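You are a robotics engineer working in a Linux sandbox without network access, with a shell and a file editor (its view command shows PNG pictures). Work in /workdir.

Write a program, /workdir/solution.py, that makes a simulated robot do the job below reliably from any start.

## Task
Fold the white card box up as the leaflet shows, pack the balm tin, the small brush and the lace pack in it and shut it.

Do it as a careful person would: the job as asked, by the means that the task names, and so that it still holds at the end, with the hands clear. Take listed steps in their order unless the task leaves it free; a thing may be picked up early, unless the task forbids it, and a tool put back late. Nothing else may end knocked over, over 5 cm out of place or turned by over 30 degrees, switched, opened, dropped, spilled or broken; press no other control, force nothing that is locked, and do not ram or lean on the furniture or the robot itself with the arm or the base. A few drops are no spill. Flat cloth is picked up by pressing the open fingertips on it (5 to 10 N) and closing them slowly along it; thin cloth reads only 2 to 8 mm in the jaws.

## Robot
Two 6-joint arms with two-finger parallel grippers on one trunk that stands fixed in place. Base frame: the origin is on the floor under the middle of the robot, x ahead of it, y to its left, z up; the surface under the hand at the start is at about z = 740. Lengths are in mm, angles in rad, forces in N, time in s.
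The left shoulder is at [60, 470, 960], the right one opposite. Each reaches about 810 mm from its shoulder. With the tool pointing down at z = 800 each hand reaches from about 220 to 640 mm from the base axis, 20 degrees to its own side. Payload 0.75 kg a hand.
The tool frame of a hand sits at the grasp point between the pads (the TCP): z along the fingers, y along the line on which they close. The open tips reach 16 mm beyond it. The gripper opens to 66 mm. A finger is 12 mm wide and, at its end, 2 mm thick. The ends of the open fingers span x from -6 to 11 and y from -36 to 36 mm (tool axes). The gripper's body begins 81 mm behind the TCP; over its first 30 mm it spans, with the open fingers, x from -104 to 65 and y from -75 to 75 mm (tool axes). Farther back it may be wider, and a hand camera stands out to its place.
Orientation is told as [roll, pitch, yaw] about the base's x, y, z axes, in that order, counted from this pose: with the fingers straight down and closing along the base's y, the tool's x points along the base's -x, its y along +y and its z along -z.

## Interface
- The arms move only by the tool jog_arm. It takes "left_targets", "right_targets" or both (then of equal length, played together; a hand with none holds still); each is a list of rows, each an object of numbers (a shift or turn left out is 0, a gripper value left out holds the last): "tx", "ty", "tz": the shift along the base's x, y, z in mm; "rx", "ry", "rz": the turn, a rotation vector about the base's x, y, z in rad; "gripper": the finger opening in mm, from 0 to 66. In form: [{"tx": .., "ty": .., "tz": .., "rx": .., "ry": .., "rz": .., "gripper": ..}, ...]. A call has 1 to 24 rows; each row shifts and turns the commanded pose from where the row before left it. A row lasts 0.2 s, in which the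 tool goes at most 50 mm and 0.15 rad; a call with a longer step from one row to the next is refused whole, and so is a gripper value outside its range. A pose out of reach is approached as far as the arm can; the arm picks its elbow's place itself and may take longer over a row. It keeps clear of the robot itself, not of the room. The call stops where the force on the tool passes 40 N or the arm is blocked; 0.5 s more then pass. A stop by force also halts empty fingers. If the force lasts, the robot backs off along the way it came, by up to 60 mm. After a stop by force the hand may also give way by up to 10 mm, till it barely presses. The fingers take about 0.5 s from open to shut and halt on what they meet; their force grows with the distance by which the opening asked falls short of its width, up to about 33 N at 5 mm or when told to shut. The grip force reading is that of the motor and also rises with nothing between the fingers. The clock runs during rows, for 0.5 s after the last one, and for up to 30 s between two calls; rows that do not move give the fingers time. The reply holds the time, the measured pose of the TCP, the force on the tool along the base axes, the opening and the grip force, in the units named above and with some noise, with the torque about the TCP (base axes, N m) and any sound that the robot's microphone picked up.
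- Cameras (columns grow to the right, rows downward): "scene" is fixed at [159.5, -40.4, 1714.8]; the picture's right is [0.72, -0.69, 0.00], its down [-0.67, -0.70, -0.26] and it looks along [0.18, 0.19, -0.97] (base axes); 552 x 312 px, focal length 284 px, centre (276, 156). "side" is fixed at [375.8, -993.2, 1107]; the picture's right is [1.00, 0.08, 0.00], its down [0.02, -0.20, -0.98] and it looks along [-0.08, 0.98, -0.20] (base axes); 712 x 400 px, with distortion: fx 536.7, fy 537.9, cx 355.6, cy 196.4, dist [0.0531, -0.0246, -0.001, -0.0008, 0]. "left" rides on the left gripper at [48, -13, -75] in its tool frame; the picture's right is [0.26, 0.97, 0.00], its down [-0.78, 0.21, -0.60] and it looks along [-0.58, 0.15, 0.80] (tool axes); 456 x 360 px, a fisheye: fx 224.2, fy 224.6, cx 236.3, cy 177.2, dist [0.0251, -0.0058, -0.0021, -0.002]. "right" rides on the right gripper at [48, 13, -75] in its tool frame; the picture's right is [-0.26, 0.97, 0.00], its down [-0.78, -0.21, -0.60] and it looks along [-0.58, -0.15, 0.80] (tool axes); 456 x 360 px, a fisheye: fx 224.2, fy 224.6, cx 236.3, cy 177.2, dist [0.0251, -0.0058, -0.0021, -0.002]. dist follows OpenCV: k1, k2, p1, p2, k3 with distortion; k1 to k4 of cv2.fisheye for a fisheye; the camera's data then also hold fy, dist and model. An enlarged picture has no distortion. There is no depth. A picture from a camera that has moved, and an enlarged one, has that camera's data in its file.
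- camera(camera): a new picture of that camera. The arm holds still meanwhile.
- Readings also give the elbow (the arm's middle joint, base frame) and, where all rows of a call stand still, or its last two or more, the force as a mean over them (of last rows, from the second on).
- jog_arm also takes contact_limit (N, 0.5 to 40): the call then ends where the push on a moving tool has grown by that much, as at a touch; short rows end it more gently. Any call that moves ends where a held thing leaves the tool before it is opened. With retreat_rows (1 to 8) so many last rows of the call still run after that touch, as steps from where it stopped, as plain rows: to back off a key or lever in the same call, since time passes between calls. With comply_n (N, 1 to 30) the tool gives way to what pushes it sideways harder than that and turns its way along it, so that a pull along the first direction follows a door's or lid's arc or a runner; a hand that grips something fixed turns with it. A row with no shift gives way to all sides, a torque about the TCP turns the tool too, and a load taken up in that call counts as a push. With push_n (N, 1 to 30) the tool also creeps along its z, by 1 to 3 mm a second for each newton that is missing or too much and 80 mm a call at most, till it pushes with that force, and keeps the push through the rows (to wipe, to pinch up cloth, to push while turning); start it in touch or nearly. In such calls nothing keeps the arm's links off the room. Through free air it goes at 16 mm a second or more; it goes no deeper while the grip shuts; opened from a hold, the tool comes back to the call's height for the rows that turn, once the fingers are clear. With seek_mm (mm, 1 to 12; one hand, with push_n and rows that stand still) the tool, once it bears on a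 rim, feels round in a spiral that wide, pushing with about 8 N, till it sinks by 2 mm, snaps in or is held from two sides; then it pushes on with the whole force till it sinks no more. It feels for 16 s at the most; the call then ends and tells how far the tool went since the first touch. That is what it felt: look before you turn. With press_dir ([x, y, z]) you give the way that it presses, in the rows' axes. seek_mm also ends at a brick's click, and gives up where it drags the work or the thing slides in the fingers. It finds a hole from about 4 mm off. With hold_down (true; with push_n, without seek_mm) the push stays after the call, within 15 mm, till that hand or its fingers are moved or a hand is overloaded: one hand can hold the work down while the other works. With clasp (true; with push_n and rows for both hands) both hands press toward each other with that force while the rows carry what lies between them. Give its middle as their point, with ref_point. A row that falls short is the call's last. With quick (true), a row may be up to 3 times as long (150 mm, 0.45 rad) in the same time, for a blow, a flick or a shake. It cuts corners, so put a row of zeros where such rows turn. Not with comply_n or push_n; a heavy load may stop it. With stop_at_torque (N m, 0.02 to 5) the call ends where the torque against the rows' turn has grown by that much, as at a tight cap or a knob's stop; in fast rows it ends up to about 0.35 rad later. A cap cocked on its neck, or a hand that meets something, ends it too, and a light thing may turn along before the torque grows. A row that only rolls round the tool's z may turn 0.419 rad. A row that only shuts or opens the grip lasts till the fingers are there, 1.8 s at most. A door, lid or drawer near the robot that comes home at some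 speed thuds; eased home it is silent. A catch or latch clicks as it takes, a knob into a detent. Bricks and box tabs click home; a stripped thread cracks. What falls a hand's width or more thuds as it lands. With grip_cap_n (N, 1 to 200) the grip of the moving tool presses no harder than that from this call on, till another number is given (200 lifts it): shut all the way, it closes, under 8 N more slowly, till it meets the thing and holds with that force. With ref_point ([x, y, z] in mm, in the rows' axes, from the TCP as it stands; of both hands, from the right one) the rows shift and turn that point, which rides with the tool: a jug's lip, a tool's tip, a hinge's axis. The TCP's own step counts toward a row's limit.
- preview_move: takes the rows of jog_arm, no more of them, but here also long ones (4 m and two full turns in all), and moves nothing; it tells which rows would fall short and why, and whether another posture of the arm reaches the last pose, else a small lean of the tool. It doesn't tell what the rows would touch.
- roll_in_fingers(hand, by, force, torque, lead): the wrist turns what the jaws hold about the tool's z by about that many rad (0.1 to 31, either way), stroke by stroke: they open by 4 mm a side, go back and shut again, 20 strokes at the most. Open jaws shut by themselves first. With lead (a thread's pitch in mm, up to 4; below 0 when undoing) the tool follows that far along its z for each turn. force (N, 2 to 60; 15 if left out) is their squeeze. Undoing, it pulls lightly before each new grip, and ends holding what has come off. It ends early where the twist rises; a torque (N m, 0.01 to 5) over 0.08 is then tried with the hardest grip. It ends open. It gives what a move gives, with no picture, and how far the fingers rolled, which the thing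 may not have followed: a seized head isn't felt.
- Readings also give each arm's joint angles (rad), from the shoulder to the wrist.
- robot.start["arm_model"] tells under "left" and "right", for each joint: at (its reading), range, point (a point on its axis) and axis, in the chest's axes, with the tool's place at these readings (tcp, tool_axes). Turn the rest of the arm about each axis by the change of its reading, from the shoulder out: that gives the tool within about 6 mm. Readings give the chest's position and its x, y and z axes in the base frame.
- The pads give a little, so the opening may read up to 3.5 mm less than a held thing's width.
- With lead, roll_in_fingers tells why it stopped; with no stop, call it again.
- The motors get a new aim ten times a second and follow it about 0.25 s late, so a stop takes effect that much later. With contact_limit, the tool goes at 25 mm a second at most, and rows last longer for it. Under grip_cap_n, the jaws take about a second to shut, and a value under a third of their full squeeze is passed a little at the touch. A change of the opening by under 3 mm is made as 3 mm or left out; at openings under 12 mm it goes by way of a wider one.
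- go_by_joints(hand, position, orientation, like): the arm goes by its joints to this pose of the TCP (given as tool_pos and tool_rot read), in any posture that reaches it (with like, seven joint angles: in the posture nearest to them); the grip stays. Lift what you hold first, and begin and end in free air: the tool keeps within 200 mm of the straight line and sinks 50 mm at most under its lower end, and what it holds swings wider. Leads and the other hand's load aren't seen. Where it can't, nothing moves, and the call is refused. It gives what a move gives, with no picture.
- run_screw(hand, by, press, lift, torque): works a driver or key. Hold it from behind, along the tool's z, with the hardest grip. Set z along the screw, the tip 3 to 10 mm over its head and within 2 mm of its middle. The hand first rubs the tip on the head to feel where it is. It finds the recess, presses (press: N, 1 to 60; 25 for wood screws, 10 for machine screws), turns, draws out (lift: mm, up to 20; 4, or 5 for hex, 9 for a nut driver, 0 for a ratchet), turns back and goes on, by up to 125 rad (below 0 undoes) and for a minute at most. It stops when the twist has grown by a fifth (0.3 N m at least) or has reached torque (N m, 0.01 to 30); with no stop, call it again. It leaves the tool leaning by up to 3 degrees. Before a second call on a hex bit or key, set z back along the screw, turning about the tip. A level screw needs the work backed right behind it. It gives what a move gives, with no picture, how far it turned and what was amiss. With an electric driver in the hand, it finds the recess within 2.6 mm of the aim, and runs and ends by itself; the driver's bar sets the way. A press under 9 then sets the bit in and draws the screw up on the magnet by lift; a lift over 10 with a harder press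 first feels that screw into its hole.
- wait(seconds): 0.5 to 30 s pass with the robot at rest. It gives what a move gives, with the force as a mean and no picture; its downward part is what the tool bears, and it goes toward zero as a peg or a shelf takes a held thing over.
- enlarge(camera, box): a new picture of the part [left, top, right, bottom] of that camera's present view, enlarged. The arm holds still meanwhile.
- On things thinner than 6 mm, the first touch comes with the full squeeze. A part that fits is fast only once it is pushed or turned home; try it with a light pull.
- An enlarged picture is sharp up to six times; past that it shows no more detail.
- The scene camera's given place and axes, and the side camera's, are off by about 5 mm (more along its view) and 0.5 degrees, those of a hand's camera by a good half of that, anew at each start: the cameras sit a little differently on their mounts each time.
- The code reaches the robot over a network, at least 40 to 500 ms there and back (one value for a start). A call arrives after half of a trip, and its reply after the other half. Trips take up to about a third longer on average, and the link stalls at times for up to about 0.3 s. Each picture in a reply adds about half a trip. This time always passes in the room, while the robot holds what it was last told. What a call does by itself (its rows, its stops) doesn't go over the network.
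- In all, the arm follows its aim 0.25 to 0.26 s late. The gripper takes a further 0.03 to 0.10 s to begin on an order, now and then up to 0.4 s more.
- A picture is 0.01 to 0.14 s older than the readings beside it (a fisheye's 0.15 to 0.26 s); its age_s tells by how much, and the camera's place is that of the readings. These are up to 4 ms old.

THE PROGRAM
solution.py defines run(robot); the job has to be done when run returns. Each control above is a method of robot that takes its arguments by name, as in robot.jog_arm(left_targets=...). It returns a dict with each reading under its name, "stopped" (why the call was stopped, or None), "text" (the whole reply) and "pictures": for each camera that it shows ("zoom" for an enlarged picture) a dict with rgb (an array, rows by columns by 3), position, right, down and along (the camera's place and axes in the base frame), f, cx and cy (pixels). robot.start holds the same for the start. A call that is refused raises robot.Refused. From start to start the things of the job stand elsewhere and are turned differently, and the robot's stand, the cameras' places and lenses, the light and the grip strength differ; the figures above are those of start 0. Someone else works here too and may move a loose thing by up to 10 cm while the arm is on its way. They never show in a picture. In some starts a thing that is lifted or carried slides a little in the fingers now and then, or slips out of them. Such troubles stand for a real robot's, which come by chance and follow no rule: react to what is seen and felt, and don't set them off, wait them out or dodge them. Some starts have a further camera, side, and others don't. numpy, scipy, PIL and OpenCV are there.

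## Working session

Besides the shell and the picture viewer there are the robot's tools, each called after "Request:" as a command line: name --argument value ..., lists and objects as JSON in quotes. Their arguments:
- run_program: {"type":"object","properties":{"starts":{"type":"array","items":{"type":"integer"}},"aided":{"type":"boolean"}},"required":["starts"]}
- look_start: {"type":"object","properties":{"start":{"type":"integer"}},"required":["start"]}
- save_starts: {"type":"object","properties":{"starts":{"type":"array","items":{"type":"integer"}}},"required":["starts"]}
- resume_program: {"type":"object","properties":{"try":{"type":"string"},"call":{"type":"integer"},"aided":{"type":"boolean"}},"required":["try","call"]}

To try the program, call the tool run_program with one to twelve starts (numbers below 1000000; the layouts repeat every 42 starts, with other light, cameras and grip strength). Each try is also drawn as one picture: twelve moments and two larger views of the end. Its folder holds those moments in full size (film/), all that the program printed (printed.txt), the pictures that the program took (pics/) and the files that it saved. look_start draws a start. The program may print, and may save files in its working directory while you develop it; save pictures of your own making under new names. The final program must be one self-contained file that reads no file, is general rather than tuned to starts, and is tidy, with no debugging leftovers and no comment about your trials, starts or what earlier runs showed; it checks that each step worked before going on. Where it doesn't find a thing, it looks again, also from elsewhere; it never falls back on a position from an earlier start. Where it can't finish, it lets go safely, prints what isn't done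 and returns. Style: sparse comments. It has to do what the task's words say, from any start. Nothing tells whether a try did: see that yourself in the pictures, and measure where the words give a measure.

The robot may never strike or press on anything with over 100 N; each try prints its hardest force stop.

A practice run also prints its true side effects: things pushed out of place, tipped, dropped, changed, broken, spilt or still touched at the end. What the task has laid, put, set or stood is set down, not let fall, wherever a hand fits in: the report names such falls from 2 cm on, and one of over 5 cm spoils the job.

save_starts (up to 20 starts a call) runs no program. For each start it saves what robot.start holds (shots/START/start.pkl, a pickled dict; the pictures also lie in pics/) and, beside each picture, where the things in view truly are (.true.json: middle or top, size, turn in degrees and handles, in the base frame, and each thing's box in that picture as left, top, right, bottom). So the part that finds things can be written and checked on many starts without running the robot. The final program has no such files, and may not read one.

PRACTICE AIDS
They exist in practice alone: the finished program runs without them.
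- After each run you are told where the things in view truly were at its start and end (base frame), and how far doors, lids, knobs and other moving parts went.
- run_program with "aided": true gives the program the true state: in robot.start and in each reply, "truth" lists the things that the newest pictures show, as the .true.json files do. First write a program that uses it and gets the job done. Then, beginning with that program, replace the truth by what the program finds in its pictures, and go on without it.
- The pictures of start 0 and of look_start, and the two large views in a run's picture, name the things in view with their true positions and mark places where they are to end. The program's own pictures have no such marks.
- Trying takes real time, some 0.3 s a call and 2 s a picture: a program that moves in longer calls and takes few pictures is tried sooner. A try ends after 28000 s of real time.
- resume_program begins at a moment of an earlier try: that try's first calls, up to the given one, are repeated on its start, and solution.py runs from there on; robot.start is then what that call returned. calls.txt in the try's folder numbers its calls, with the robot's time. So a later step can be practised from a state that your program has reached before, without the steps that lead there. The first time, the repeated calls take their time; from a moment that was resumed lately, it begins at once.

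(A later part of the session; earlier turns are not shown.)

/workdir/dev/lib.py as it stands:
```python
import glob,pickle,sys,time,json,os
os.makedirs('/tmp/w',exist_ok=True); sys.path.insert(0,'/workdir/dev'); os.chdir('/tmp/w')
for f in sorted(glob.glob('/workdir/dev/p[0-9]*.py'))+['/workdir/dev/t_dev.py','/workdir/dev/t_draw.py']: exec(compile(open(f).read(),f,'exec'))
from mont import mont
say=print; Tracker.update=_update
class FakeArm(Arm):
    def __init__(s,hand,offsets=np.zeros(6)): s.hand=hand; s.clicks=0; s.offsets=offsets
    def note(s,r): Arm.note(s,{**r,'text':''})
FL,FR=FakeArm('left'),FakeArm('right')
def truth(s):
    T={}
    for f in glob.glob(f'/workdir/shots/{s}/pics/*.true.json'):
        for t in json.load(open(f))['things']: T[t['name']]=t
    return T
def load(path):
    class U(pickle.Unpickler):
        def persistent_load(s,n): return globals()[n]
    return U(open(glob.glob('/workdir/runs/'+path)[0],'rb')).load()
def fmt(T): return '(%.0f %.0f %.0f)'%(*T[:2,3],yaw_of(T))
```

```bash
cd /workdir/dev; cat p90_job.py; cat t_dev.py
```

```text
# panel: the angle at which it has to rest, and how far it is bent for that
BENDS = {"sideL": (81, 150), "sideR": (81, 150), "wingL": (88, 175), "wingR": (88, 175), "flap": (40, 110), "inner": (42, 110)}
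WALLS_UP = {"sideL": 82, "sideR": 82, "wingL": 90, "wingR": 90, "flap": 45, "inner": 50}
EARS_IN = {**WALLS_UP, "fearL": 90, "fearR": 90, "bearL": 90, "bearR": 90}
STANDING = {**EARS_IN, **LOCKED, **AJAR}
EARS = ("fearR", "fearL", "bearL", "bearR")


class Job(Cell):
    def __init__(self, robot):
        super().__init__(robot)
        self.cleared = {}

    def note_things(self):
        self.bench.clutter([footprint(name, self.things[name]) for name in self.loose])

    def ear_steps(self):
        return [Ear(self, name).ways({**WALLS_UP, **dict.fromkeys(EARS[:k], 90)}) for k, name in enumerate(EARS)]

    def front_steps(self):
        return [Front(self).ways(EARS_IN)]

    def make_room(self, stage):
        """Sets aside what lies where the box and the fingers will have to go from this stage on."""
        for name in THINGS:
            Carrier(self).search(name)
        if not self.cleared or max(gap(T, self.things[name])[0] for name, T in self.cleared.items()) > 25:
            self.bench.clutter([])
            ears, front = self.ear_steps(), self.front_steps()
            stages = ([([Pinch(self, name).ways() for name in BENDS], [], {"sideL": 61})]
                      + [([ears[k]], ears[k + 1:] + front, WALLS_UP) for k in range(4)] + [(front, [], WALLS_UP)])
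            place, swept = self.box.pose, []
            for steps, later, angles in stages[stage:]:
                before, place = place, self.place_for(steps, later, angles, place)
                outline = card_points(angles if later else {}, 12) * 1.1
                swept += [apply(between(before, place, share), outline) for share in np.linspace(0, 1, 6)]
            swept.append(apply(place, grid((-80, -56, -32), (-225, -205), [0])))
            Carrier(self).clear(np.vstack(swept))
            self.cleared = dict(self.things)
        self.note_things()

    def look_round(self):
        self.survey()
        self.calibrate(self.right)
        self.park(self.right)
        mark("cal")

    def bend_panels(self):
        self.make_room(0)
        mark("room")
        todo = [Pinch(self, name) for name in BENDS]
        while todo:
            if not any(self.box.angles[name] > 60 for name in ("sideL", "sideR")):
                todo[:2] = sorted(todo[:2], key=lambda pinch: self.rank(pinch.ways(), self.box.pose[None]).min())
            pinch = todo.pop(0)
            wanted, peak = BENDS[pinch.name]
            reached = pinch.fold(wanted, peak, [other.ways() for other in todo])
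            end_rounds(pinch)
            if reached < wanted - 15:
                raise Stuck(f"the panel {pinch.name} doesn't stay up")
            mark(pinch.name)

    def turn_ears(self):
        self.make_room(1)
        for wanted in (86, 75):
            for k, name in enumerate(EARS):
                if self.box.angles[name] < wanted:
                    Ear(self, name).fold(86, self.ear_steps()[k + 1:] + self.front_steps())
                    mark(name)
            self.overlook()
        if min(self.box.angles[name] for name in EARS) < 55:
            raise Stuck("an ear doesn't stay in")

    def close_front(self):
        self.make_room(5)
        mark("ears")
        Front(self).fold()
        mark("front")

    def stand_lid(self):
        Lid(self).stand()
        mark("stood")

    def pack(self):
        carrier, fetched = Carrier(self), []
        for _ in range(16):
            for name in BERTHS:
                carrier.search(name)
            self.loose = [name for name in BERTHS if not carrier.is_packed(name)]
            self.note_things()
            if not self.loose:
                mark("packed")
                return
            name = self.loose[0]
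            steps = {other: carrier.stowing(other) for other in self.loose}
            easy = [other for other, ways in steps.items() if min(move.price for _, move in ways) < 9]
            if name in easy:
                self.ready_for([steps[other] for other in easy], [Lid(self).shutting()] * 3, 7 * len(easy))
            say(now(), name, "cost %.1f" % self.rank(carrier.stowing(name), self.box.pose[None]).min())
            if self.rank(steps[name], self.box.pose[None]).min() > 13 and fetched.count(name) < 2:
                fetched.append(name)
                card = apply(self.box.pose, card_points(self.box.angles) * 1.1)
                held = carrier.carry(name, lambda: carrier.aside(name, card, True))
            else:
                held = carrier.carry(name, lambda: carrier.into_box(name))
            if not held and not carrier.search(name):
                raise Stuck(f"the {name} has slipped and can't be found")
            self.overlook()
            t = TRUE["things"].get(name); t and say(now(), name, apply(inv(TRUE["pose"]), t["centre"]), t["yaw"] - yaw_of(TRUE["pose"]))
        raise Stuck(f"the {self.loose[0]} doesn't lie in the box")

    def shut_lid(self):
        Lid(self).close()

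    def let_go(self):
        """Sets down what a hand still holds, and takes both hands out of the way."""
        for arm in self.arms:
            try:
                if arm.squeeze > 8 and arm.width > 12:
                    arm.press(8, 200)
                arm.grip(min(66, arm.width + 14))
                arm.play([arm.pose @ frame(p=-50 * EZ)])
                self.park(arm)
            except (Stuck, self.robot.Refused) as trouble:
                print(f"The {arm.hand} hand isn't clear: {trouble}")


STEPS = ((Job.look_round, "find the blank and the things"), (Job.bend_panels, "fold up the side walls"),
         (Job.turn_ears, "turn the ears in"), (Job.close_front, "lock the front wall"), (Job.stand_lid, "raise the lid"),
         (Job.pack, "pack the tin, the brush and the laces"), (Job.shut_lid, "shut the box"))


def work(job, first=0):
    for k, (step, _) in list(enumerate(STEPS))[first:]:
        try:
            step(job)
        except (Stuck, job.robot.Refused) as trouble:
            say(now(), "STUCK", trouble)
            job.let_go()
            print(f"Stopped: {trouble}. Not done: {'; '.join(what for _, what in STEPS[k:])}.")
            return
    job.park(*job.arms)
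    print("The box is folded, packed and shut.")


import pickle, builtins, atexit, os, glob, traceback
np.set_printoptions(precision=1, suppress=True, linewidth=200)
LOG=[]; TRUE={'ang':{n:0.0 for n in HINGES},'things':{},'pose':np.eye(4),'tb':(0,0,0,0,0)}; DEV={'base':0}
_f=open('out.txt','w')
def say(*a): builtins.print(*a,file=_f,flush=True)
def save(): pickle.dump(LOG,open('log.pkl','wb'))
atexit.register(save)
SHORT={'white card box '+k:v for k,v in {'back wall':'back','lid':'lid','lid flap':'flap','front wall':'front','wall top':'top','inner wall':'inner','left side':'sideL','right side':'sideR','left front ear':'fearL','right front ear':'fearR','left back ear':'bearL','right back ear':'bearR','left lid wing':'wingL','right lid wing':'wingR'}.items()}
def now(): return f'#{len(LOG)-1}'
class Spy:
    def __init__(s,robot):
        s.r=robot; s.start=robot.start; s.Refused=robot.Refused; DEV.update(spy=s); s.take('start',{},robot.start)
    def take(s,name,k,rep):
        for t in rep.get('truth') or []:
            TRUE['things'][t['name']]=t
            if t['name'] in SHORT: TRUE['ang'][SHORT[t['name']]]=t['now']
            if t['name']=='white card box': TRUE['pose']=frame(turn(EZ,t['yaw']),[*t['centre'][:2],741.5]); TRUE['tb']=(*t['centre'],t['yaw'],t['tilt'])
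        LOG.append((name,dict({x:y for x,y in rep.items() if x!='text'},kw=k,pictures=rep.get('pictures',{}),true=dict(pose=TRUE.get('pose'),ang=dict(TRUE['ang']),tb=TRUE.get('tb')))))
        if rep.get('text') and 'heard' in rep['text']: say(now(),'TEXT',[l[:80] for l in rep['text'].split('\n') if 'heard' in l])
        if rep.get('stopped'): say(now(),'STOP',rep['stopped'][15:52])
        return rep
    def __getattr__(s,name): return lambda **k: s.take(name,k,getattr(s.r,name)(**k))
def which(robot):
    for f in glob.glob('/workdir/shots/*/start.pkl'):
        st=pickle.load(open(f,'rb'))
        if np.allclose(st['left_tool_pos'],robot.start['left_tool_pos'],atol=0.6) and np.allclose(st['right_tool_pos'],robot.start['right_tool_pos'],atol=0.6): return int(f.split('/')[-2])
def watch(P,half=55):
    c='side' if 'side' in DEV['spy'].start['pictures'] and DEV.get('cam')!='scene' else 'scene'
    v=View(DEV['spy'].start['pictures'][c]); u=v.project(np.array(P)); a=v.w/v.h; half*=0.6 if c=='scene' else 1
    x=np.clip(u[0]-half*a,0,v.w-2*half*a); y=np.clip(u[1]-half,0,v.h-2*half)
    return DEV['spy'].enlarge(camera=c,box=[int(t) for t in (x,y,x+2*half*a,y+2*half)])
def changes():
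    A=TRUE['ang']; last=DEV.setdefault('last',{}); ch={k:v for k,v in A.items() if abs(v-last.get(k,0))>1.5}; last.update(ch)
    return ' '.join(f'{k}={v:.0f}' for k,v in ch.items())+' | '+' '.join('%.0f'%x for x in TRUE['tb'])
def trace(tag,arm,K=None):
    pic=tag.split()[0] in DEV.get('show',())
    if not pic and tag.split()[0] not in DEV.get('tell',()): return
    if pic: watch(arm.pose[:3,3],DEV.get('half',55))
    T=inv(DEV['job'].box.pose if K is None else K)@arm.pose
    say(now(),tag,T[:3,3],'w%.1f g%.0f Fz%.0f'%(arm.width,arm.squeeze,arm.force[2]),'| '+changes() if pic else '')
_update=Tracker.update
def _logged(s,view,arm,*a,**k):
    before=s.x.copy(),s.cov.copy(); loose=[n for n in HINGES if s.doubt(n)>6]; ok=_update(s,view,arm,*a,**k); E=inv(TRUE['pose'])@s.pose
    LOG[-1][1]['fit']=(before,s.x.copy(),None if arm is None else (arm.hand,arm.joints,arm.lens,arm.mount))
    T=TRUE['ang']; aided=bool(TRUE['things'])
    bad=[f"{n} {s.angles[n]:.0f}/{T[n]:.0f}?{s.doubt(n):.0f}" for n in HINGES if aided and abs(s.angles[n]-T[n])>max(7,2.5*s.doubt(n))]
    if not ok or DEV.get('looks') or (bad and bad!=DEV.get('bad')): say(now(),'look',arm.hand[0] if arm else 's','ok' if ok else 'BAD',f'{s.matched.sum()}/{s.visible.sum()}','err %.0f %.0f %.0f'%(*E[:2,3],yaw_of(E)) if aided else '',*bad)
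    DEV['bad']=bad
    return ok
Tracker.update=_logged
def _state(s): return {k:v for k,v in s.__dict__.items() if k!='robot'}
class _P(pickle.Pickler):
    def persistent_id(s,o): return o.__name__ if isinstance(o,type) and globals().get(o.__name__) is o and o.__module__==Cell.__module__ else None
    def reducer_override(s,o):
        if type(o).__module__==Cell.__module__ and not isinstance(o,type) and hasattr(o,'__dict__') and not callable(o): return (object.__new__,(type(o),),_state(o))
        return NotImplemented
def mark(tag):
    n=DEV['base']+len(LOG)-1; say('MARK',tag,n)
    with open(f'mark_{tag}.pkl','wb') as f: _P(f).dump(dict(job=DEV['job'],call=n,true=TRUE,start=DEV['spy'].start))
def fresh(robot,cls):
    DEV['job']=job=cls(Spy(robot)); return job
def resume(robot,path):
    class U(pickle.Unpickler):
        def persistent_load(s,n): return globals()[n]
    d=U(open(glob.glob('/workdir/runs/'+path)[0],'rb')).load(); job=DEV['job']=d['job']; DEV['base']=d['call']; TRUE.update(d['true'])
    job.robot=Spy(robot); job.robot.start=d['start']
    for a in job.arms: a.__dict__.setdefault("clicks",0); a.robot=job.robot; a.offsets=job.box.x[PART[a.hand]]
    job.__dict__.setdefault('cleared',dict(job.things))
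    return job
def finish(j):
    j.robot.wait(seconds=5); watch(j.box.pose[:3,3],90); DEV.pop('last',None)
    if TRUE['things']: say('END',changes(),*[apply(inv(TRUE['pose']),TRUE['things'][n]['centre']) for n in THINGS if n in TRUE['things']])
def trace_thing(name,pose,fit,arm):
    t=TRUE['things'].get(name)
    if fit<0.55 or DEV.get('spots'): say(now(),'spot',name[:5],arm.hand[0] if arm else 's','q%.2f'%fit,'%.0f %.0f %.0f'%(*pose[:2,3],yaw_of(pose)),'err %.0f %.0f %.0f'%(*(pose[:2,3]-t['centre'][:2]),(yaw_of(pose)-t['yaw']+90)%180-90) if t else '')
def note_round(p,attempt):
    t=TRUE['ang'][p.name]; u=DEV.pop('used',None)
    DEV.setdefault('rounds',[now()]).append('%.0f'%p.angle+('/%.0f'%t if TRUE['things'] and abs(t-p.angle)>2.5 else '')+('%s'%(u,) if u else '').replace(' ',''))
    DEV.setdefault('from',p.cell.box.pose)
def end_rounds(p): say(p.name,*DEV.pop('rounds'),now(),'f%d p%.1f'%(p.move.flip,p.move.pitch),fmt(DEV.pop('from')),fmt(p.cell.box.pose))
def fmt(T): return '(%.0f %.0f %.0f)'%(*T[:2,3],yaw_of(T))
def guarded(f):
    def run(robot):
        try: f(robot)
        except BaseException: say(traceback.format_exc()[-900:])
        save()
    return run
```

```bash
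cd /workdir/dev; cat p60_cell.py p72_front.py
```

```text
BOX = np.eye(4)


class Move:
    """One way to do a step: frames that a hand passes through, with its opening and a price on top."""

    def __init__(self, arm, poses, opening, price=0.0, **how):
        self.arm, self.poses, self.opening, self.price = arm, np.array(poses), opening, price
        self.__dict__.update(how)

    def points(self, least=0.0):
        hand = gripper(self.opening)
        return np.vstack([apply(T, hand[-hand[:, 2] >= least]) for T in self.poses])

    def underside(self):
        P = self.points()
        P = P[np.argsort(P[:, 2])]
        return P[np.unique(np.round(P[:, 0] / 16) + 1000 * np.round(P[:, 1] / 16), return_index=True)[1]]


def spread_over(places, points):
    return points @ places[:, :3, :3].swapaxes(1, 2) + places[:, None, :3, 3]


def nearness(tree, points, room):
    return (max(0, room - tree.query(points, distance_upper_bound=room)[0].min()) / (room / 4)) ** 2


def keep_off(moves, points, room=8.0, least=60.0):
    """Adds a price to each move for bringing the hand, from so far above its tips on, near to these points."""
    tree = cKDTree(points)
    for move in moves:
        move.price += nearness(tree, move.points(least), room)
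    return moves


def alone(moves):
    return [(0, move) for move in moves]


def together(first, second):
    trees, points = [cKDTree(move.points()) for move in first], [move.points() for move in second]
    return [(nearness(tree, P, 32), a, b) for a, tree in zip(first, trees) for b, P in zip(second, points)]


def pins(arm, xs, ys, angles):
    """Ways to hold the box down with two fingertips; of the given rows, earlier ones hold better."""
    moves = [Move(arm, [stance(BOX, (x, y, HALF), 0, pitch * HANDED[arm.hand], flip)], 60, pitch / 40 + abs(y - ys[0]) / 40)
             for x, y, pitch, flip in grid(xs, ys, (12, 22, 32), (0, 1))]
    card = card_points(angles)
    return sorted(keep_off(moves, card[card[:, 2] > 10], 8, 0), key=lambda move: move.price)[:36]


class Cell:
    """The two arms and what they know of the bench."""

    def __init__(self, robot):
        self.robot, self.box, self.bench, self.things, self.loose = robot, Tracker(), None, {}, list(THINGS)
        self.left, self.right = self.arms = [Arm(robot, hand, self.box.x[PART[hand]]) for hand in SHOULDER]
        self.left.other, self.right.other = self.right, self.left

    def park(self, *arms):
        for arm in arms:
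            T = frame(DOWN, (270, -470 * HANDED[arm.hand], TABLE + 360))
            if gap(arm.pose, T)[0] > 40:
                arm.travel(T, None, self.headroom() + 40, 30)

    def scene(self, middle=None, across=None):
        """A scene picture; with a point given, an enlarged one of so many mm round it."""
        if middle is None:
            return View(self.robot.camera(camera="scene")["pictures"]["scene"])
        whole = View(self.robot.start["pictures"]["scene"])
        half = min(across / np.linalg.norm(whole.pose[:3, 3] - middle) * whole.focal[0], whole.h) / 2 * vec(whole.w / whole.h, 1)
        corner = (whole.project(middle) - half).clip(0, vec(whole.w, whole.h) - 2 * half)
        return View(self.robot.enlarge(camera="scene", box=[int(v) for v in (*corner, *corner + 2 * half)])["pictures"]["zoom"])

    def picture(self, arm):
        view = arm.picture()
        arm.lens = inv(arm.read) @ view.pose if arm.lens is None else arm.lens
        arm.mount = find_mount(view, arm.lens, arm.width) if arm.mount is None else arm.mount
        return view

    def overlook(self):
        """Finds the box from above, with both arms out of the way."""
        self.park(*self.arms)
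        for far, angle, loose, share in ((6, 2, 0, 0.6), (25, 10, 6, 0.6), (70, 25, 12, 0.6), (25, 10, 0, 0.5)):
            self.box.moved(far, angle)
            self.box.shaken([name for name in HINGES if name != "top"], loose)
            if self.box.update(self.scene(apply(self.box.pose, (0, 55, 0)), 500 + 2 * far), None, share):
                return
        raise Stuck("the box can't be made out")

    def look(self, arm):
        view = arm.picture()
        if self.box.update(view, arm):
            return True
        self.box.moved(20, 8)
        return self.box.update(view, arm)

    def hover(self, arm, T, grip=66):
        """Goes to a frame given on the box, and looks at the box from there."""
        for _ in range(4):
            far, angle = gap(arm.pose, self.box.pose @ T)
            if far > 100 or angle > 60:
                arm.travel(self.box.pose @ T, grip, self.headroom(), 8)
            else:
                arm.go(self.box.pose @ T, grip, 6, 2)
            if not self.look(arm):
                self.overlook()
            elif gap(arm.pose, self.box.pose @ T)[0] < 25:
                return True
        arm.travel(self.box.pose @ T, grip, self.headroom())
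        return False

    def inspect(self, arm, hinge, views):
        """Looks from one of these frames after the other, till the hinge's angle is known."""
        for T in views:
            self.hover(arm, T)
            if self.box.doubt(hinge) < 3.5:
                return
        self.overlook()

    def headroom(self):
        return TABLE + max(110, card_points(self.box.angles)[:, 2].max() + 40)

    def calibrate(self, arm):
        """Looks at the blank from several postures, which shows the offsets of the arm's joints."""
        if arm is self.left:
            views = ((0, 70, 180, 0, 0, 0), (30, -10, 120, 35, 25, 0), (-20, 130, 130, -30, -20, 15), (0, 120, 130, 110, 0, -20),
                     (0, 0, 120, 170, -20, 0))
        else:
            views = ((0, -190, 170, 180, 0, 15), (-40, -170, 130, 140, 20, 15), (40, -170, 130, 215, -15, 15))
        for x, y, z, heading, lean, pitch in views:
            at = apply(self.box.pose, (x, y, z))[:2] - SHOULDER[arm.hand][:2]
            at = SHOULDER[arm.hand][:2] + at * min(1, 640 / np.linalg.norm(at))
            arm.travel(arm.tipped(stance(planar(*at, heading), z * EZ, lean, pitch)), 66, within=15)
            view = self.picture(arm)
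            if arm.mount is not None:
                self.box.update(view, arm)
        if arm.mount is None:
            arm.mount = arm.lens

    def survey(self):
        for arm in self.arms:
            self.picture(arm)
        self.park(*self.arms)
        whole = self.scene()
        for y in (250, 150, 350):
            self.box.moved(70, 22, planar(420, y, 0))
            if self.box.update(whole, None):
                break
        self.overlook()
        self.calibrate(self.left)
        self.overlook()
        self.chart(self.scene())

    def chart(self, whole):
        """Finds the loose things and the bare table."""
        patch = Patch(whole, self.box.camera(whole.pose, None)[0], (100, -560), (900, 840), 3.0)
        card = card_polygons(self.box.pose, self.box.angles)
        movable = patch.mask(card, 7)
        patch.on_table(patch.mask(card, 40) & ~movable)
        for name in THINGS:
            hidden = patch.known & movable
            patch.known &= ~hidden
            self.things[name] = patch.find(name, vec(450, 0), 380)[0]
            movable |= patch.mask([patch.solid(name, self.things[name])], 12)
        self.bench = Bench(patch, movable)

    def cost(self, move, places, loose=True):
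        """What speaks against a move with its frames set on each of these places."""
        poses, P = places[:, None] @ move.poses, spread_over(places, move.underside())
        high = self.bench.at(self.bench.height if loose else self.bench.fixed[1], P)
        depth = np.where(high > 10, high + TABLE + 10 - P[..., 2], 0).max(1).clip(0)
        beyond = np.where(P[..., 2] < TABLE + 12, self.bench.front + 16 - P[..., 0], 0).max(1).clip(0)
        return move.price + move.arm.strain(poses) + (depth / 4.5) ** 2 + (beyond / 5) ** 2

    def rank(self, ways, places):
        """The cost of each way (a price, and a move for one hand or for each) at each place."""
        costs = {move: self.cost(move, places) for move in {move for way in ways for move in way[1:]}}
        return np.array([price + sum(costs[move] for move in moves) for price, *moves in ways])

    def choose(self, ways):
        return ways[self.rank(ways, self.box.pose[None]).argmin()][1:]

    def place_for(self, steps, later=(), angles=None, start=None):
        """The best place for the box: the steps (each a list of ways) have to go well there, the later ones should."""
        start, bench = self.box.pose if start is None else start, self.bench
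        angles = self.box.angles if angles is None else angles
        yaws = np.arange(-45, 46, 9.0) if max(angles.get("sideL", 0), angles.get("sideR", 0)) > 60 else [yaw_of(start)]
        spots = np.r_[[(*start[:2, 3], yaw_of(start))], grid(np.arange(275, 600, 15.0), np.arange(-60, 420, 15.0), yaws)]
        outline = card_points(angles, 14)
        outline = outline[outline[:, 2] < 70][::5]
        places, halfway = (np.array([planar(*p, TABLE + HALF) for p in s]) for s in (spots, (spots + spots[0]) / 2))
        room, passing = (bench.at(bench.room, spread_over(T, outline)).min(1) for T in (places, halfway))
        total = ((20 - room).clip(0) / 6) ** 2 + ((min(8, room[0]) - passing).clip(0) / 4) ** 2
        total += ((bench.front + 70 - spots[:, 0]).clip(0) / 5) ** 2 + 1.5 + np.linalg.norm(spots[:, :2] - spots[0, :2], axis=1) / 200
        total[0] = ((3 - room[0]).clip(0) / 4) ** 2
        for weight, most, group in ((1.0, np.inf, steps), (0.3, 8.0, later)):
            for ways in group:
                keep = total <= np.partition(total, min(len(total) - 1, 60))[:61].max() + 10
                places, total = places[keep], total[keep]
                total += weight * self.rank(ways, places).min(0).clip(0, most)
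        DEV["total"] = total.min()
        return places[total.argmin()]

    def ready_for(self, steps, later=(), enough=0.0):
        """Shifts the box to where these steps go well, unless they cost no more than enough where it is."""
        room = self.bench.at(self.bench.room, apply(self.box.pose, card_points(self.box.angles, 14))).min()
        if room > 3 and sum(self.rank(ways, self.box.pose[None]).min() for ways in steps) < enough:
            return False
        goal = self.place_for(steps, later)
        far, angle = gap(goal, self.box.pose)
        if far > 12 or angle > 5:
            say(now(), "shift", fmt(self.box.pose), fmt(goal), round(DEV["total"], 1))
            before = self.box.pose
            self.shift(goal)
            for name in set(self.things) - set(self.loose):
                self.things[name] = self.box.pose @ inv(before) @ self.things[name]
        return far > 12 or angle > 5

    def pin(self, move):
        """Holds the box down with two fingertips."""
        self.hover(move.arm, raised(move.poses[0], 70), move.opening)
        move.arm.go(raised(self.box.pose @ move.poses[0], 8), within=4, tries=2)
        move.arm.press(20)

    def holding(self, move):
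        """Whether the hand still stands on the box; if so, its press is made good."""
        return gap(move.arm.pose, self.box.pose @ move.poses[0])[0] < 20 and move.arm.press(18, 12)

    def unpin(self, move):
        if move.arm.pose[2, 3] > TABLE + 50:
            return
        move.arm.play([move.arm.pose @ frame(p=-25 * EZ), raised(move.arm.pose @ frame(p=-60 * EZ), 25)])

    def holds(self):
        """Ways to take hold of the box: by a standing side wall, or else with two fingertips on its floor."""
        moves = []
        for name, s in (("sideL", -1), ("sideR", 1)):
            for flip, pitch, y in grid((0, 1), (-30, -15, 0, 15, 30), (-15, 15)):
                T = stance(BOX, (s * 91.5, y, 24), 0, pitch, flip)
                if self.box.angles[name] > 60:
                    moves.append(Move(self.left, [T], 34, abs(pitch) / 30, wall=name))
                    moves.append(Move(self.right, [T], 34, abs(pitch) / 30, wall=name))
        if not moves:
            moves = [Move(self.left, [stance(planar(0, 0, heading, HALF), 0 * EZ, 0, pitch)], 66, abs(pitch) / 30, wall=None)
                     for heading, pitch in grid(np.arange(0, 360, 45), (-20, 0, 20))]
        return keep_off(moves, card_points(self.box.angles))

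    def shift(self, goal, far=10.0, angle=4.0):
        for _ in range(3):
            off = gap(self.box.pose, goal)
            if off[0] < far and off[1] < angle:
                return
            moves = self.holds()
            for share in (1, 0.7, 0.4):
                stop = between(self.box.pose, goal, share)
                costs = [self.cost(move, np.array([self.box.pose, stop])).sum() for move in moves]
                if min(costs) < 9:
                    break
            move = moves[int(np.argmin(costs))]
            arm, T = move.arm, move.poses[0]
            self.park(arm.other)
            self.hover(arm, raised(T, 75), move.opening)
            if move.wall:
                arm.go(self.box.pose @ T, within=3)
                arm.grip(0, 25)
                lift, first = arm.pose[2, 3] + 2 - (stop @ T)[2, 3], self.box.pose
                arm.play([raised(between(first, stop, k / 8) @ T, lift) for k in range(1, 9)], step=16, swing=4)
                arm.go(raised(stop @ T, lift), within=4, tries=2)
                self.box.moved(8, 3, arm.pose @ inv(T))
                self.box.shaken([move.wall], 3)
                arm.grip(move.opening)
            else:
                arm.go(raised(self.box.pose @ T, 8), within=4, tries=2)
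                arm.press(16)
                arm.slide(stop @ T, 15)
                self.box.moved(15, 6, arm.pose @ inv(T))
            arm.nudge(75 * EZ)
            if not self.look(arm):
                self.overlook()
            far, angle = far + 3, angle + 1


LOCKED = {"front": 90, "top": 79, "inner": 100, "sideL": 89, "sideR": 89, "fearL": 90, "fearR": 90}
SPRUNG = {"front": 58, "top": 38, "inner": 70, "sideL": 82, "sideR": 82}


def on_front(front, over, along, out=HALF):
    """A point on the inner wall's outer face, in the front crease's frame."""
    return (on_panel(49, front) + on_panel(6.9, front + over / 2) + on_panel(along, front + over)
            + on_panel(out, front + over - 90))


class Front:
    """Raises the front wall, rolls the inner wall over the ears and presses its tabs home."""
    CREASE = planar(56, -71.5, 90, 0)

    def __init__(self, cell):
        self.cell, self.arm, self.helper = cell, cell.right, cell.left

    def local(self, move, at, lean, opening=0.0):
        return stance(self.CREASE, at, lean, -move.pitch * lean, False, opening / 2)

    def hand(self, *step):
        return self.cell.box.pose @ self.local(self.move, *step)

    def ways(self, angles):
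        """The rolling hand's move, with the other hand's hold on the floor and its press on the wall's top."""
        holds, ways = pins(self.helper, (-15, -25, -35), (0, 12, 25), angles), []
        presses = [Move(self.helper, [stance(BOX, (-79, -66, 52), -lean, pitch, True)], 0, (10 - lean) / 10 + (pitch + 15) ** 2 / 150)
                   for lean, pitch in grid((10, 3), (-20, -30))]
        for pitch in (0, 0.3):
            roll = Move(self.arm, [], 30, 2 * pitch, pitch=pitch)
            roll.poses = np.array([self.local(roll, *step) for step in (
                ((-68, 0, 20), -30), ((0, 0, 78), -8), ((-75, 0, 60), -33, 54), ((-5, 0, 70), -45, 54), ((33, 0, 40), -20, 36),
                ((8.5, 0, 18), 0, 10))])
            pairs = sorted(together([Move(self.arm, roll.poses[:-1], 30)], holds), key=lambda pair: pair[0] + pair[2].price)
            ways += [(first + second, roll, hold, press) for first, _, hold in pairs[:8]
                     for second, _, press in together([Move(self.arm, roll.poses[-1:], 10)], presses)]
        return ways

    def follow(self, steps):
        """Steps of (place of the inner tip, lean, opening)."""
        self.arm.play([self.hand(*step) for step in steps], [step[2] for step in steps], step=16, grip_cap_n=30)

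    def lift_wall(self, front, over):
        """Takes the inner wall between the pads, and with it breaks the front wall's crease."""
        arm, slope = self.arm, np.clip(front + over, 60, 100)

        def holding(angle, along=24.0):
            upright = np.interp(angle, (front, 90), (slope, 83))
            return self.hand(on_front(angle, upright - angle, along, 0), upright - 90)
        aside = frame(p=self.cell.box.pose[:3, 1] * (front + over - slope) / 3)
        arm.go(aside @ holding(front, 70), 44, 4)
        arm.go(aside @ holding(front, 27), within=2.5, tries=3)
        arm.play([holding(front)] * 2, [20, 6])
        arm.grip(0, 30)
        trace("under", arm)
        for angles in np.array_split(np.linspace(front, 90, 13)[1:], 4):
            arm.play([holding(angle) for angle in angles])
            trace("lifted", arm)
        arm.play([holding(angle) for angle in (80, 65, 50)])
        arm.play([holding(50)] * 2 + [holding(50, 75)], [36] * 3)

    def raise_wall(self, front, over):
        """With the inner finger on the inner wall or, if that is bent far over, with the outer one on the front wall."""
        def pushing(share):
            angle = front + share * (86 - front)
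            at = on_front(angle, over + share * (60 - over), 30 + 8 * share) if over < 70 else on_panel(36, angle) + (35, 0, 37)
            return at, np.interp(share, (0, 0.7), (-33 if over < 70 else -45, -45)), 54
        at, lean, _ = pushing(0)
        self.arm.go(self.hand(at + (-35, 0, 20), lean, 54), 54, 5, 2)
        self.arm.go(self.hand(at - 18 * EX, lean, 54), within=3, tries=3)
        for shares in np.array_split(np.linspace(0, 1, 9), 3):
            self.follow([pushing(share) for share in shares])
            trace("raised", self.arm)

    def tip(self):
        return apply(inv(self.cell.box.pose @ self.CREASE) @ self.arm.pose, EY * self.arm.width / 2)

    def roll_over(self, pin):
        """One finger rolls the inner wall down while the other backs the front wall; True if they end on three layers."""
        arm = self.arm
        for over in range(70, 165, 10):
            at = on_front(87, over, np.interp(over, (60, 110), (38, 30)))
            lean = np.interp(over, (60, 90, 120, 160), (-45, -32, -20, 0))
            opening = (at[0] + np.interp(over, (70, 130), (6, 3))) / np.cos(np.radians(lean))
            for _ in range(3):
                self.follow([(at, lean, opening)])
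                if self.tip()[2] < at[2] + 4 or arm.force[2] > 20:
                    break
            trace("over %d" % over, arm)
            if over == 130:
                self.cell.unpin(pin)
        self.follow([((8.5, 0, 22), 0, 10)])
        arm.grip(0, 12)
        trace("squeezed", arm)
        return arm.width > 4.5

    def lock(self, press):
        """Presses on the wall's top till both tabs click."""
        box, helper = self.cell.box, self.helper
        box.moved(6, 3)
        for name, angle in {**LOCKED, "top": 58, "inner": 121}.items():
            box.expect(name, angle, 2)
        helper.go(box.pose @ press.poses[0] @ frame(p=-70 * EZ), 50, 6, 2)
        self.cell.look(helper)
        T, clicks = box.pose @ press.poses[0], helper.clicks
        helper.go(raised(T, 14), 0, 1.5)
        for force in (16, 28, 32, 35, 38):
            if helper.clicks < clicks + 2 and helper.press(force, 20, T) and force > 20:
                self.arm.send([{"tz": -2.5}])
                trace("ridge", helper)
        helper.play([T @ frame(p=-70 * EZ)])
        return helper.clicks >= clicks + 2

    def fold(self, rounds=6):
        cell, box, pin = self.cell, self.cell.box, None
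        for _ in range(rounds):
            if pin is None:
                cell.ready_for([self.ways(box.angles)])
                self.move, pin, press = cell.choose(self.ways(box.angles))
                cell.park(self.arm)
                cell.pin(pin)
            cell.hover(self.arm, self.local(self.move, (-113, 0, 80), -15), 44)
            front, over = box.angles["front"], box.angles["top"] + box.angles["inner"]
            say(now(), "front est %.0f %.0f" % (front, over), changes())
            if not cell.holding(pin):
                cell.unpin(pin)
                pin = None
            elif front < 30:
                self.lift_wall(front, over)
                box.moved(5, 2)
                box.expect("front", 35, 15)
                box.expect("inner", 35, 20)
            else:
                self.raise_wall(front, over)
                locked = self.roll_over(pin) and self.lock(press)
                pin = None
                self.arm.grip(50)
                self.arm.nudge(70 * EZ)
                for name, angle in (LOCKED if locked else SPRUNG).items():
                    box.expect(name, angle, 1.5 if locked else 4 if name == "top" else 14)
                cell.overlook()
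                if box.angles["front"] > 84:
                    return
        raise Stuck("the front wall doesn't lock")
```

```bash
cd /workdir/dev; cat p64_things.py p74_lid.py; cat d12.py
```

```text
BERTHS = {"small brush": (-22, -22), "lace pack": (-30, 26), "balm tin": (50, 16)}


def body_of(name):
    """Points on a thing's surface."""
    length, width, height = THINGS[name][0]
    P = block((-length / 2, length / 2), (-width / 2, width / 2), (-height, 0), 9)
    if name == "balm tin":
        P[:, :2] *= width / 2 / np.linalg.norm(P[:, :2], axis=1, keepdims=True).clip(width / 2)
    return P


class Carrier:
    """Finds, takes and sets down the things that are to be packed."""

    def __init__(self, cell):
        self.cell = cell

    def spot(self, name, view, arm, reach):
        """Looks for a thing in a picture, round its last known place: on the table and on the box's floor."""
        cell, near = self.cell, self.cell.things[name][:3, 3]
        patch = Patch(view, cell.box.camera(view.pose, arm)[0], near[:2] - reach - 70, near[:2] + reach + 70, 1 + reach / 150)
        floor, *walls = card_polygons(cell.box.pose, cell.box.angles)
        seen = patch.known & ~patch.mask([patch.solid(n, T) for n, T in cell.things.items() if n != name], 3)
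        room = cell.bench.at(cell.bench.fixed[0], patch.xy)
        table, inside = seen & (room > 0) & ~patch.mask([floor] + walls, 4), seen & patch.mask([floor]) & ~patch.mask(walls, 2)
        bare = (room > 10) & (patch.xy[..., 0] > cell.bench.front + 15)
        pose, fit = None, 0
        for patch.known, ground, settle, lift in ((table, table & bare, patch.on_table, 0), (inside, inside, patch.on_card, 2 * HALF)):
            if ground.sum() > 200:
                settle(ground)
                found, quality = patch.find(name, near, reach)
                if DEV.get("both"): say(name, lift, fmt(found), "%.2f" % quality)
                if quality > fit:
                    pose, fit = raised(found, lift), quality
        if fit > 0.42:
            cell.things[name] = pose
        if fit: trace_thing(name, pose, fit, arm)
        return fit > 0.42

    def search(self, name):
        """Looks for a thing from above in ever wider circles, then with the hands' cameras."""
        cell = self.cell
        cell.park(*cell.arms)
        for reach in (40, 160, 400):
            if self.spot(name, cell.scene(cell.things[name][:3, 3], 2 * reach + 160), None, reach):
                return True
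        for arm in cell.arms:
            above = stance(planar(350, -130 * HANDED[arm.hand], 90), (0, 0, 260))
            arm.travel(arm.tipped(above), 66, cell.headroom(), 15)
            found = self.spot(name, arm.picture(), arm, 260)
            cell.park(arm)
            if found:
                return True
        return False

    def is_packed(self, name):
        x, y, _ = apply(inv(self.cell.box.pose), footprint(name, self.cell.things[name])).T
        return abs(x).max() < 85 and -54 < y.min() and y.max() < 68

    def others(self, name):
        return np.vstack([apply(T, body_of(n)) for n, T in self.cell.things.items() if n != name])

    def round_about(self, name):
        box = self.cell.box
        card = apply(box.pose, card_points(box.angles))
        return np.r_[self.others(name), card[card[:, 2] > TABLE + 5]]

    def grasps(self, name):
        """Ways to hold a thing, in its own frame, priced for taking it where it lies."""
        here, best = self.cell.things[name], []
        headings = np.arange(0, 360, 30) if name == "balm tin" else (90, 270)
        near = cKDTree(apply(inv(here), self.round_about(name)))
        for arm in self.cell.arms:
            for lean, pitch in grid((-12, 0, 12), (-30, -15, 0, 15, 30)):
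                moves = [Move(arm, [stance(planar(0, 0, heading, 0), (0, 0, 1 + abs(lean) / 2 + abs(pitch) / 12), lean, pitch)], 60,
                              (lean / 7) ** 2 + (pitch / 22) ** 2, heading=heading) for heading in headings]
                for move in moves:
                    move.price = self.cell.cost(move, here[None], False)[0] + nearness(near, move.points(), 5)
                best += sorted(moves, key=lambda move: move.price)[:2]
        return sorted(best, key=lambda move: move.price)[:40]

    def stowing(self, name):
        """Ways to set a thing down at its berth in the box."""
        moves = []
        for grasp in self.grasps(name):
            for heading in (90, 270):
                berth = planar(*BERTHS[name], heading - grasp.heading, HALF)
                moves.append(Move(grasp.arm, berth @ grasp.poses, THINGS[name][0][1] + 6, grasp.price, grasp=grasp, berth=berth))
        box = self.cell.box
        return alone(keep_off(keep_off(moves, card_points(box.angles), 6, 20), apply(inv(box.pose), self.others(name)), 3, 0))

    def into_box(self, name):
        move, = self.cell.choose(self.stowing(name))
        return move.grasp, self.cell.box.pose @ move.berth

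    def aside(self, name, keep_out, closer=False):
        """The grasp and the free spot that together cost least."""
        goals, prices = self.free_spots(name, keep_out, closer)
        options = [(prices + self.cell.cost(move, goals, False), move) for move in self.grasps(name)[:20]]
        costs, move = min(options, key=lambda option: option[0].min())
        return move, goals[costs.argmin()]

    def free_spots(self, name, keep_out, closer):
        """Places on the bare table, clear of the other things and of the given outlines, and their prices."""
        bench, here = self.cell.bench, self.cell.things[name]
        spots = grid(np.arange(bench.front + 45, 700, 18.0), np.arange(-380, 420, 18.0), np.arange(0, 360, 30.0))
        spots = spots[bench.at(bench.room, spots) > 30]
        places = np.array([planar(*p) for p in spots])
        rim = block(*[(-a / 2, a / 2) for a in vec(*THINGS[name][0][:2]) + (0, 30)], (0, 0), 20)
        P = spread_over(places, rim)
        room = np.minimum(bench.at(bench.room, P), P[..., 0] - bench.front - 8).min(1)
        room = np.minimum(room, cKDTree(np.r_[self.others(name), keep_out][:, :2]).query(P[..., :2])[0].min(1) - 14)
        reach = np.min([np.linalg.norm(spots[:, :2] - at[:2], axis=1) for at in SHOULDER.values()], 0)
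        way = np.linalg.norm(spots[:, :2] - (self.cell.box.pose if closer else here)[:2, 3], axis=1)
        prices = ((14 - room).clip(0) / 5) ** 2 + (way + 1.5 * (reach - 540).clip(0)) / (40 if closer else 170)
        keep = np.argsort(prices)[:500]
        return places[keep], prices[keep]

    def take(self, name, planner):
        """Picks a thing up for the goal that the planner gives; tells the grasp and the goal."""
        cell, width = self.cell, THINGS[name][0][1]
        for _ in range(6):
            here = cell.things[name]
            move, goal = planner()
            arm, T = move.arm, move.poses[0]
            cell.park(arm.other)
            arm.travel(raised(here @ T, 70), 66, cell.headroom(), 6)
            if not self.spot(name, arm.picture(), arm, 50):
                if not self.search(name):
                    raise Stuck(f"the {name} can't be found")
                continue
            turned = (yaw_of(cell.things[name]) - yaw_of(here) + 90) % 180 - 90
            cell.things[name] = frame(turn(EZ, yaw_of(here) + turned * (name != "balm tin")), cell.things[name][:3, 3])
            if gap(here, cell.things[name])[0] > 25 or gap(here, cell.things[name])[1] > 20:
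                continue
            here = cell.things[name]
            arm.go(raised(here @ T, 26), min(66, width + 24), 2)
            if arm.go(raised(here @ T, 6), within=2.5, tries=2):
                arm.press(7, 14, here @ T)
            if arm.pose[2, 3] < (here @ T)[2, 3] + 5:
                arm.grip(0, 25)
                trace("taken", arm, here)
                if arm.loaded() and arm.width < width + 5:
                    return arm, inv(here) @ arm.pose, goal
                arm.grip(66)
            arm.nudge(70 * EZ)
        raise Stuck(f"the {name} can't be picked up")

    def height_between(self, name, start, goal):
        """How high a thing has to be lifted on its way, for its own sake and for the hand's."""
        bench, P, reach = self.cell.bench, self.round_about(name), THINGS[name][0][0] / 2
        line = np.linspace(start[:2, 3], goal[:2, 3], 30)
        spare = np.interp(cKDTree(line).query(P[:, :2])[0], (reach + 12, reach + 40, 130, 150), (0, 90, 90, 300))
        fixed = bench.at(bench.fixed[1], line[:, None] + grid(*[(-reach / 2, 0, reach / 2)] * 2))
        return max(10, min(fixed.max(), 80), (P[:, 2] - TABLE - spare).max()) + 13

    def carry(self, name, planner):
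        """Moves a thing to the planner's goal; False if it is lost on the way."""
        arm, T, goal = self.take(name, planner)
        level = TABLE + T[2, 3] + self.height_between(name, self.cell.things[name], goal)
        T[:2, 3] -= (T[:2, 3] @ unit(T[:2, 1])) * unit(T[:2, 1])
        last, down = arm.pose, goal @ T
        for move in (lambda: arm.go(raised(last, level - last[2, 3]), within=4, tries=3),
                     lambda: arm.travel(raised(down, level - down[2, 3]), None, level, 3),
                     lambda: arm.go(raised(down, 13), within=2.5, tries=3),
                     lambda: arm.press(max(arm.force[2], 2) + 5, 24, down)):
            move()
            trace("carried", arm, goal)
            if not arm.loaded():
                say(now(), "LOST", name)
                arm.nudge(40 * EZ, 66)
                return False
        self.cell.things[name] = goal
        arm.grip(max(arm.width, THINGS[name][0][1] - 3) + 8)
        arm.play([arm.pose @ frame(p=-25 * EZ), raised(arm.pose @ frame(p=-50 * EZ), 40)])
        return True

    def clear(self, keep_out):
        """Sets aside the things that lie near these points."""
        cell, tree = self.cell, cKDTree(keep_out[:, :2])
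        for name in sorted(THINGS, key=lambda n: cell.things[n][1, 3]):
            for _ in range(4):
                if tree.query(footprint(name, cell.things[name])[:, :2])[0].min() > 14:
                    break
                self.carry(name, lambda: self.aside(name, keep_out))
                self.search(name)


AJAR = {"back": 27, "lid": 7, "flap": 44}
SHUT = {"back": (88, 1), "lid": (92, 3), "flap": (87, 2)}
SPRUNG_OPEN = {"back": (56, 10), "lid": (50, 12), "flap": (60, 10)}
PUSHER = 55


def on_lid(back, lid, along):
    """A point on the lid's outer face, in the back crease's frame."""
    return on_panel(49.1, back) + on_panel(along, back + lid) + on_panel(HALF, back + lid - 90)


def on_flap(back, lid, flap, along, out=HALF):
    return (on_panel(49.1, back) + on_panel(133, back + lid) + on_panel(along, back + lid + flap)
            + on_panel(out, back + lid + flap - 90))


class Lid:
    """Stands the back wall and the lid up, and shuts the lid."""
    CREASE = planar(0, 71.5, -90, 0)

    def __init__(self, cell):
        self.cell = cell

    def local(self, move, at, lean, opening=0.0):
        """At is the fingertip nearer to the box's front; lean is toward the front."""
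        return stance(self.CREASE, at, lean, move.pitch, move.flip, opening / 2)

    def hand(self, move, *step):
        return self.cell.box.pose @ self.local(move, *step)

    def moves(self, arm, steps, opening):
        moves = [Move(arm, [], opening, (pitch / 14) ** 2, pitch=pitch, flip=flip) for pitch, flip in grid((0, -14, 14), (0, 1))]
        for move in moves:
            move.poses = np.array([self.local(move, *step) for step in steps])
        return moves

    def standing(self, angles):
        lifts = self.moves(self.cell.left, ((on_flap(0, 0, 60, 18), -30), (on_flap(45, 0, 45, 18), 0), (on_flap(85, 0, 22, 18), 17)), 20)
        return together(lifts, pins(self.cell.right, (0, 25), (15, 0, -15), {**angles, "back": 85, "flap": 22}))

    def shutting(self):
        pushes = ((on_lid(28, 13, 116), -50, PUSHER), (on_lid(87, 26, 56), -48, PUSHER), (on_lid(90, 90, 45), -28, PUSHER))
        tucks = (((139, 0, 50), 46), ((185, 0, 62), 46), ((125, 0, 80), 46), ((115, 0, 52), 30))
        return together(self.moves(self.cell.left, pushes, PUSHER), self.moves(self.cell.right, tucks, 0))

    def stand(self, rounds=4):
        box = self.cell.box
        for _ in range(rounds):
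            self.cell.ready_for([self.standing(box.angles)], [self.shutting()], 2)
            self.draw_up()
            self.cell.overlook()
            say(now(), "stood", *("%.0f" % box.angles[n] for n in AJAR), changes())
            if on_lid(box.angles["back"], box.angles["lid"], 133)[2] > 50:
                return
        raise Stuck("the lid doesn't come up")

    def draw_up(self):
        """Takes the flap between the pads, and with it draws the lid and the back wall up."""
        cell, box = self.cell, self.cell.box
        move, pin = cell.choose(self.standing(box.angles))
        arm = move.arm
        cell.park(arm)
        cell.pin(pin)
        cell.hover(arm, self.local(move, (-205, 0, 110), -10), 44)
        cell.holding(pin)
        first, lid, flap = (box.angles[name] for name in ("back", "lid", "flap"))
        slope = np.clip(first + lid + flap, 60, 105)

        def holding(back, along=18.0):
            upright = np.interp(back, (first, 85), (slope, 107))
            return self.hand(move, on_flap(back, lid, upright - back - lid, along, 0), upright - 90)
        aside = frame(p=box.pose[:3, 1] * (slope - first - lid - flap) / 3)
        arm.go(aside @ holding(first, 65), 44, 4)
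        arm.go(aside @ holding(first, 20), within=2.5, tries=3)
        arm.play([holding(first)] * 2, [20, 6])
        arm.grip(0, 30)
        trace("under", arm)
        for angles in np.array_split(np.linspace(first, 85, 19)[1:], 6):
            arm.play([holding(angle) for angle in angles])
            trace("lifted", arm)
        held = arm.width > 0.8
        arm.play([holding(angle) for angle in np.linspace(80, 48, 7)])
        arm.play([holding(48)] * 2 + [holding(48, 70)], [40] * 3)
        box.moved(5, 2)
        for name, spread in (("back", 3), ("lid", 8), ("flap", 8)):
            box.expect(name, AJAR[name], spread if held else 15)
        cell.unpin(pin)

    def raise_lid(self, push, pin):
        """Pushes the lid up and over while the other hand holds the front wall down."""
        cell, box = self.cell, self.cell.box
        cell.park(push.arm)
        cell.hover(pin.arm, self.local(pin, (150, 0, 130), 10), 50)
        back, lid = box.angles["back"], box.angles["lid"]
        ridge, out, start = self.hand(pin, (139, 0, 51), 46), box.pose[:3, 1], self.pushing(push, back, lid, 116)
        pin.arm.go(raised(ridge, 30), 0, 4, 2)
        pin.arm.go(raised(ridge, 10), within=1.5)
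        pin.arm.press(16, 22, ridge)
        trace("pinned", pin.arm)
        push.arm.travel(frame(p=60 * out + 30 * EZ) @ start, PUSHER, cell.headroom() + 20)
        push.arm.go(frame(p=22 * out) @ start, within=3)
        path = [(back, lid, 116), (62, 16, 100), (78, 20, 76), (87, 26, 56), (89, 38, 45), (89, 52, 45), (89, 64, 45)]
        path = np.maximum(path, (back, lid, 0))
        for a, b in zip(path, path[1:]):
            push.arm.play([self.pushing(push, *step) for step in np.linspace(a, b, 4)[1:]], step=14)
            trace("pushed", push.arm)
        push.arm.go(self.pushing(push, *path[-1]), within=2, tries=2)
        trace("pushed", push.arm)
        pin.arm.play([frame(p=-by * out + up * EZ) @ ridge for by, up in ((4, 8), (45, 14), (45, 85))])
        trace("unpinned", push.arm)

    def pushing(self, move, back, lid, along=45):
        return self.hand(move, on_lid(back, lid, along), np.interp(back + lid, (110, 150, 180), (-50, -42, -28)), PUSHER)

    def shut(self):
        cell, box = self.cell, self.cell.box
        push, tuck = cell.choose(self.shutting())
        self.raise_lid(push, tuck)

        def tucking(lid, angle):
            return self.hand(tuck, on_flap(89, lid, angle, 25), 46)
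        tuck.arm.go(tucking(64, 12), within=3)
        tuck.arm.play([tucking(64, angle) for angle in (35, 55, 75, 95, 112)], step=5)
        tuck.arm.go(tucking(64, 112), within=2, tries=2)
        trace("tucked", tuck.arm)
        for lid in (69, 74, 78):
            tuck.arm.play([tucking(min(lid, 77), 108)], step=5)
            push.arm.go(self.pushing(push, 89, lid), tries=2)
            trace("entered", tuck.arm)
        tuck.arm.play([self.hand(tuck, (131, 0, 57), 46)])
        push.arm.go(self.pushing(push, 89, 84), tries=2)
        tuck.arm.play([raised(tuck.arm.pose @ frame(p=-back * EZ), up) for back, up in ((8, 3), (30, 8), (35, 35))], step=10)
        trace("left", tuck.arm)
        if push.arm.force[2] < 16:
            self.seat(tuck)
        push.arm.play([push.arm.pose @ frame(p=-by * EZ) for by in (10, 70)], step=14)
        tuck.arm.nudge(60 * EZ)
        trace("off", tuck.arm)

    def seat(self, move):
        top = self.hand(move, (115, 0, 50), 30)
        move.arm.play([raised(top, 45)], [0])
        for up in (32, 20, 10, 3, 0, 0):
            if move.arm.force[2] < 11:
                move.arm.play([raised(top, up)], step=6)
        trace("seated", move.arm)

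    def angle_seen(self):
        """How far the lid is down, as seen from above and from the side."""
        cell, box = self.cell, self.cell.box
        cell.park(*cell.arms)
        box.moved(18, 6)
        if not box.decide(cell.scene(box.pose[:3, 3], 480), SPRUNG_OPEN, SHUT):
            cell.overlook()
        if box.angles["back"] + box.angles["lid"] > 155:
            views = [Move(arm, [stance(planar(0, -10, heading, 0), (0, 75, 115), lean)], 66, abs(lean) / 20)
                     for arm in cell.arms for heading, lean in grid((90, -90), (-20, 0, 20))]
            view, = cell.choose(alone(views))
            box.expect("lid", 86, 9)
            if not cell.hover(view.arm, view.poses[0]):
                return 70
        return box.angles["back"] + box.angles["lid"] - 90

    def close(self, rounds=4):
        cell, down = self.cell, 0
        for _ in range(rounds):
            cell.ready_for([self.shutting()], enough=3)
            if down < 65:
                self.shut()
            else:
                _, move = cell.choose(self.shutting())
                cell.park(move.arm.other)
                move.arm.travel(self.hand(move, (115, 0, 125), 30), 0, cell.headroom())
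                self.seat(move)
                move.arm.nudge(60 * EZ)
            down = self.angle_seen()
            say(now(), "lid seen %.0f ?%.1f" % (down, cell.box.doubt("lid")), changes())
            if down > 83:
                return
        raise Stuck("the lid doesn't stay shut")


exec(open('lib.py').read())
ims=[]
for run in sys.argv[1:]:
    j=load(run+'/mark_cal.pkl')['job']; L=pickle.load(open(f'/workdir/runs/{run}/log.pkl','rb')); t=time.time(); j.loose=list(THINGS)
    for a in j.arms: a.offsets=j.box.x[PART[a.hand]]
    whole=[r for n,r in L[:60] if n=='camera' and 'scene' in r['pictures']][1]; old=dict(j.things); j.chart(View(whole['pictures']['scene'])); out=[]
    print(run,'front %.0f'%j.bench.front,'things',[round(gap(old[n],j.things[n])[0]) for n in old],end=' ')
    ims.append(cv2.applyColorMap((j.bench.height.clip(0,127)*2).astype(np.uint8),cv2.COLORMAP_JET)[::-1,::-1])
    ears,front=j.ear_steps(),j.front_steps(); place=planar(380,250,-10,741.5)
    for tag,steps,later,ang in [('ear',[ears[0]],ears[1:]+front,WALLS_UP),('front',front,[],EARS_IN),('stand',[Lid(j).standing({**EARS_IN,**LOCKED})],[Lid(j).shutting()],{**EARS_IN,**LOCKED}),('shut',[Lid(j).shutting()],[],STANDING)]:
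        place=j.place_for(steps,later,ang,place); w=steps[0][j.rank(steps[0],place[None]).argmin()]
        clear=[]
        for m in w[1:]:
            P=apply(place,m.points()); h=j.bench.at(j.bench.height,P); clear.append(np.where(h>30,P[:,2]-TABLE-h,99).min())
        print(tag,fmt(place),'%.1f'%j.rank(steps[0],place[None]).min(),'c%.0f'%min(clear),end=' ')
    print('%.0fs'%(time.time()-t))
mont(ims,3)
```

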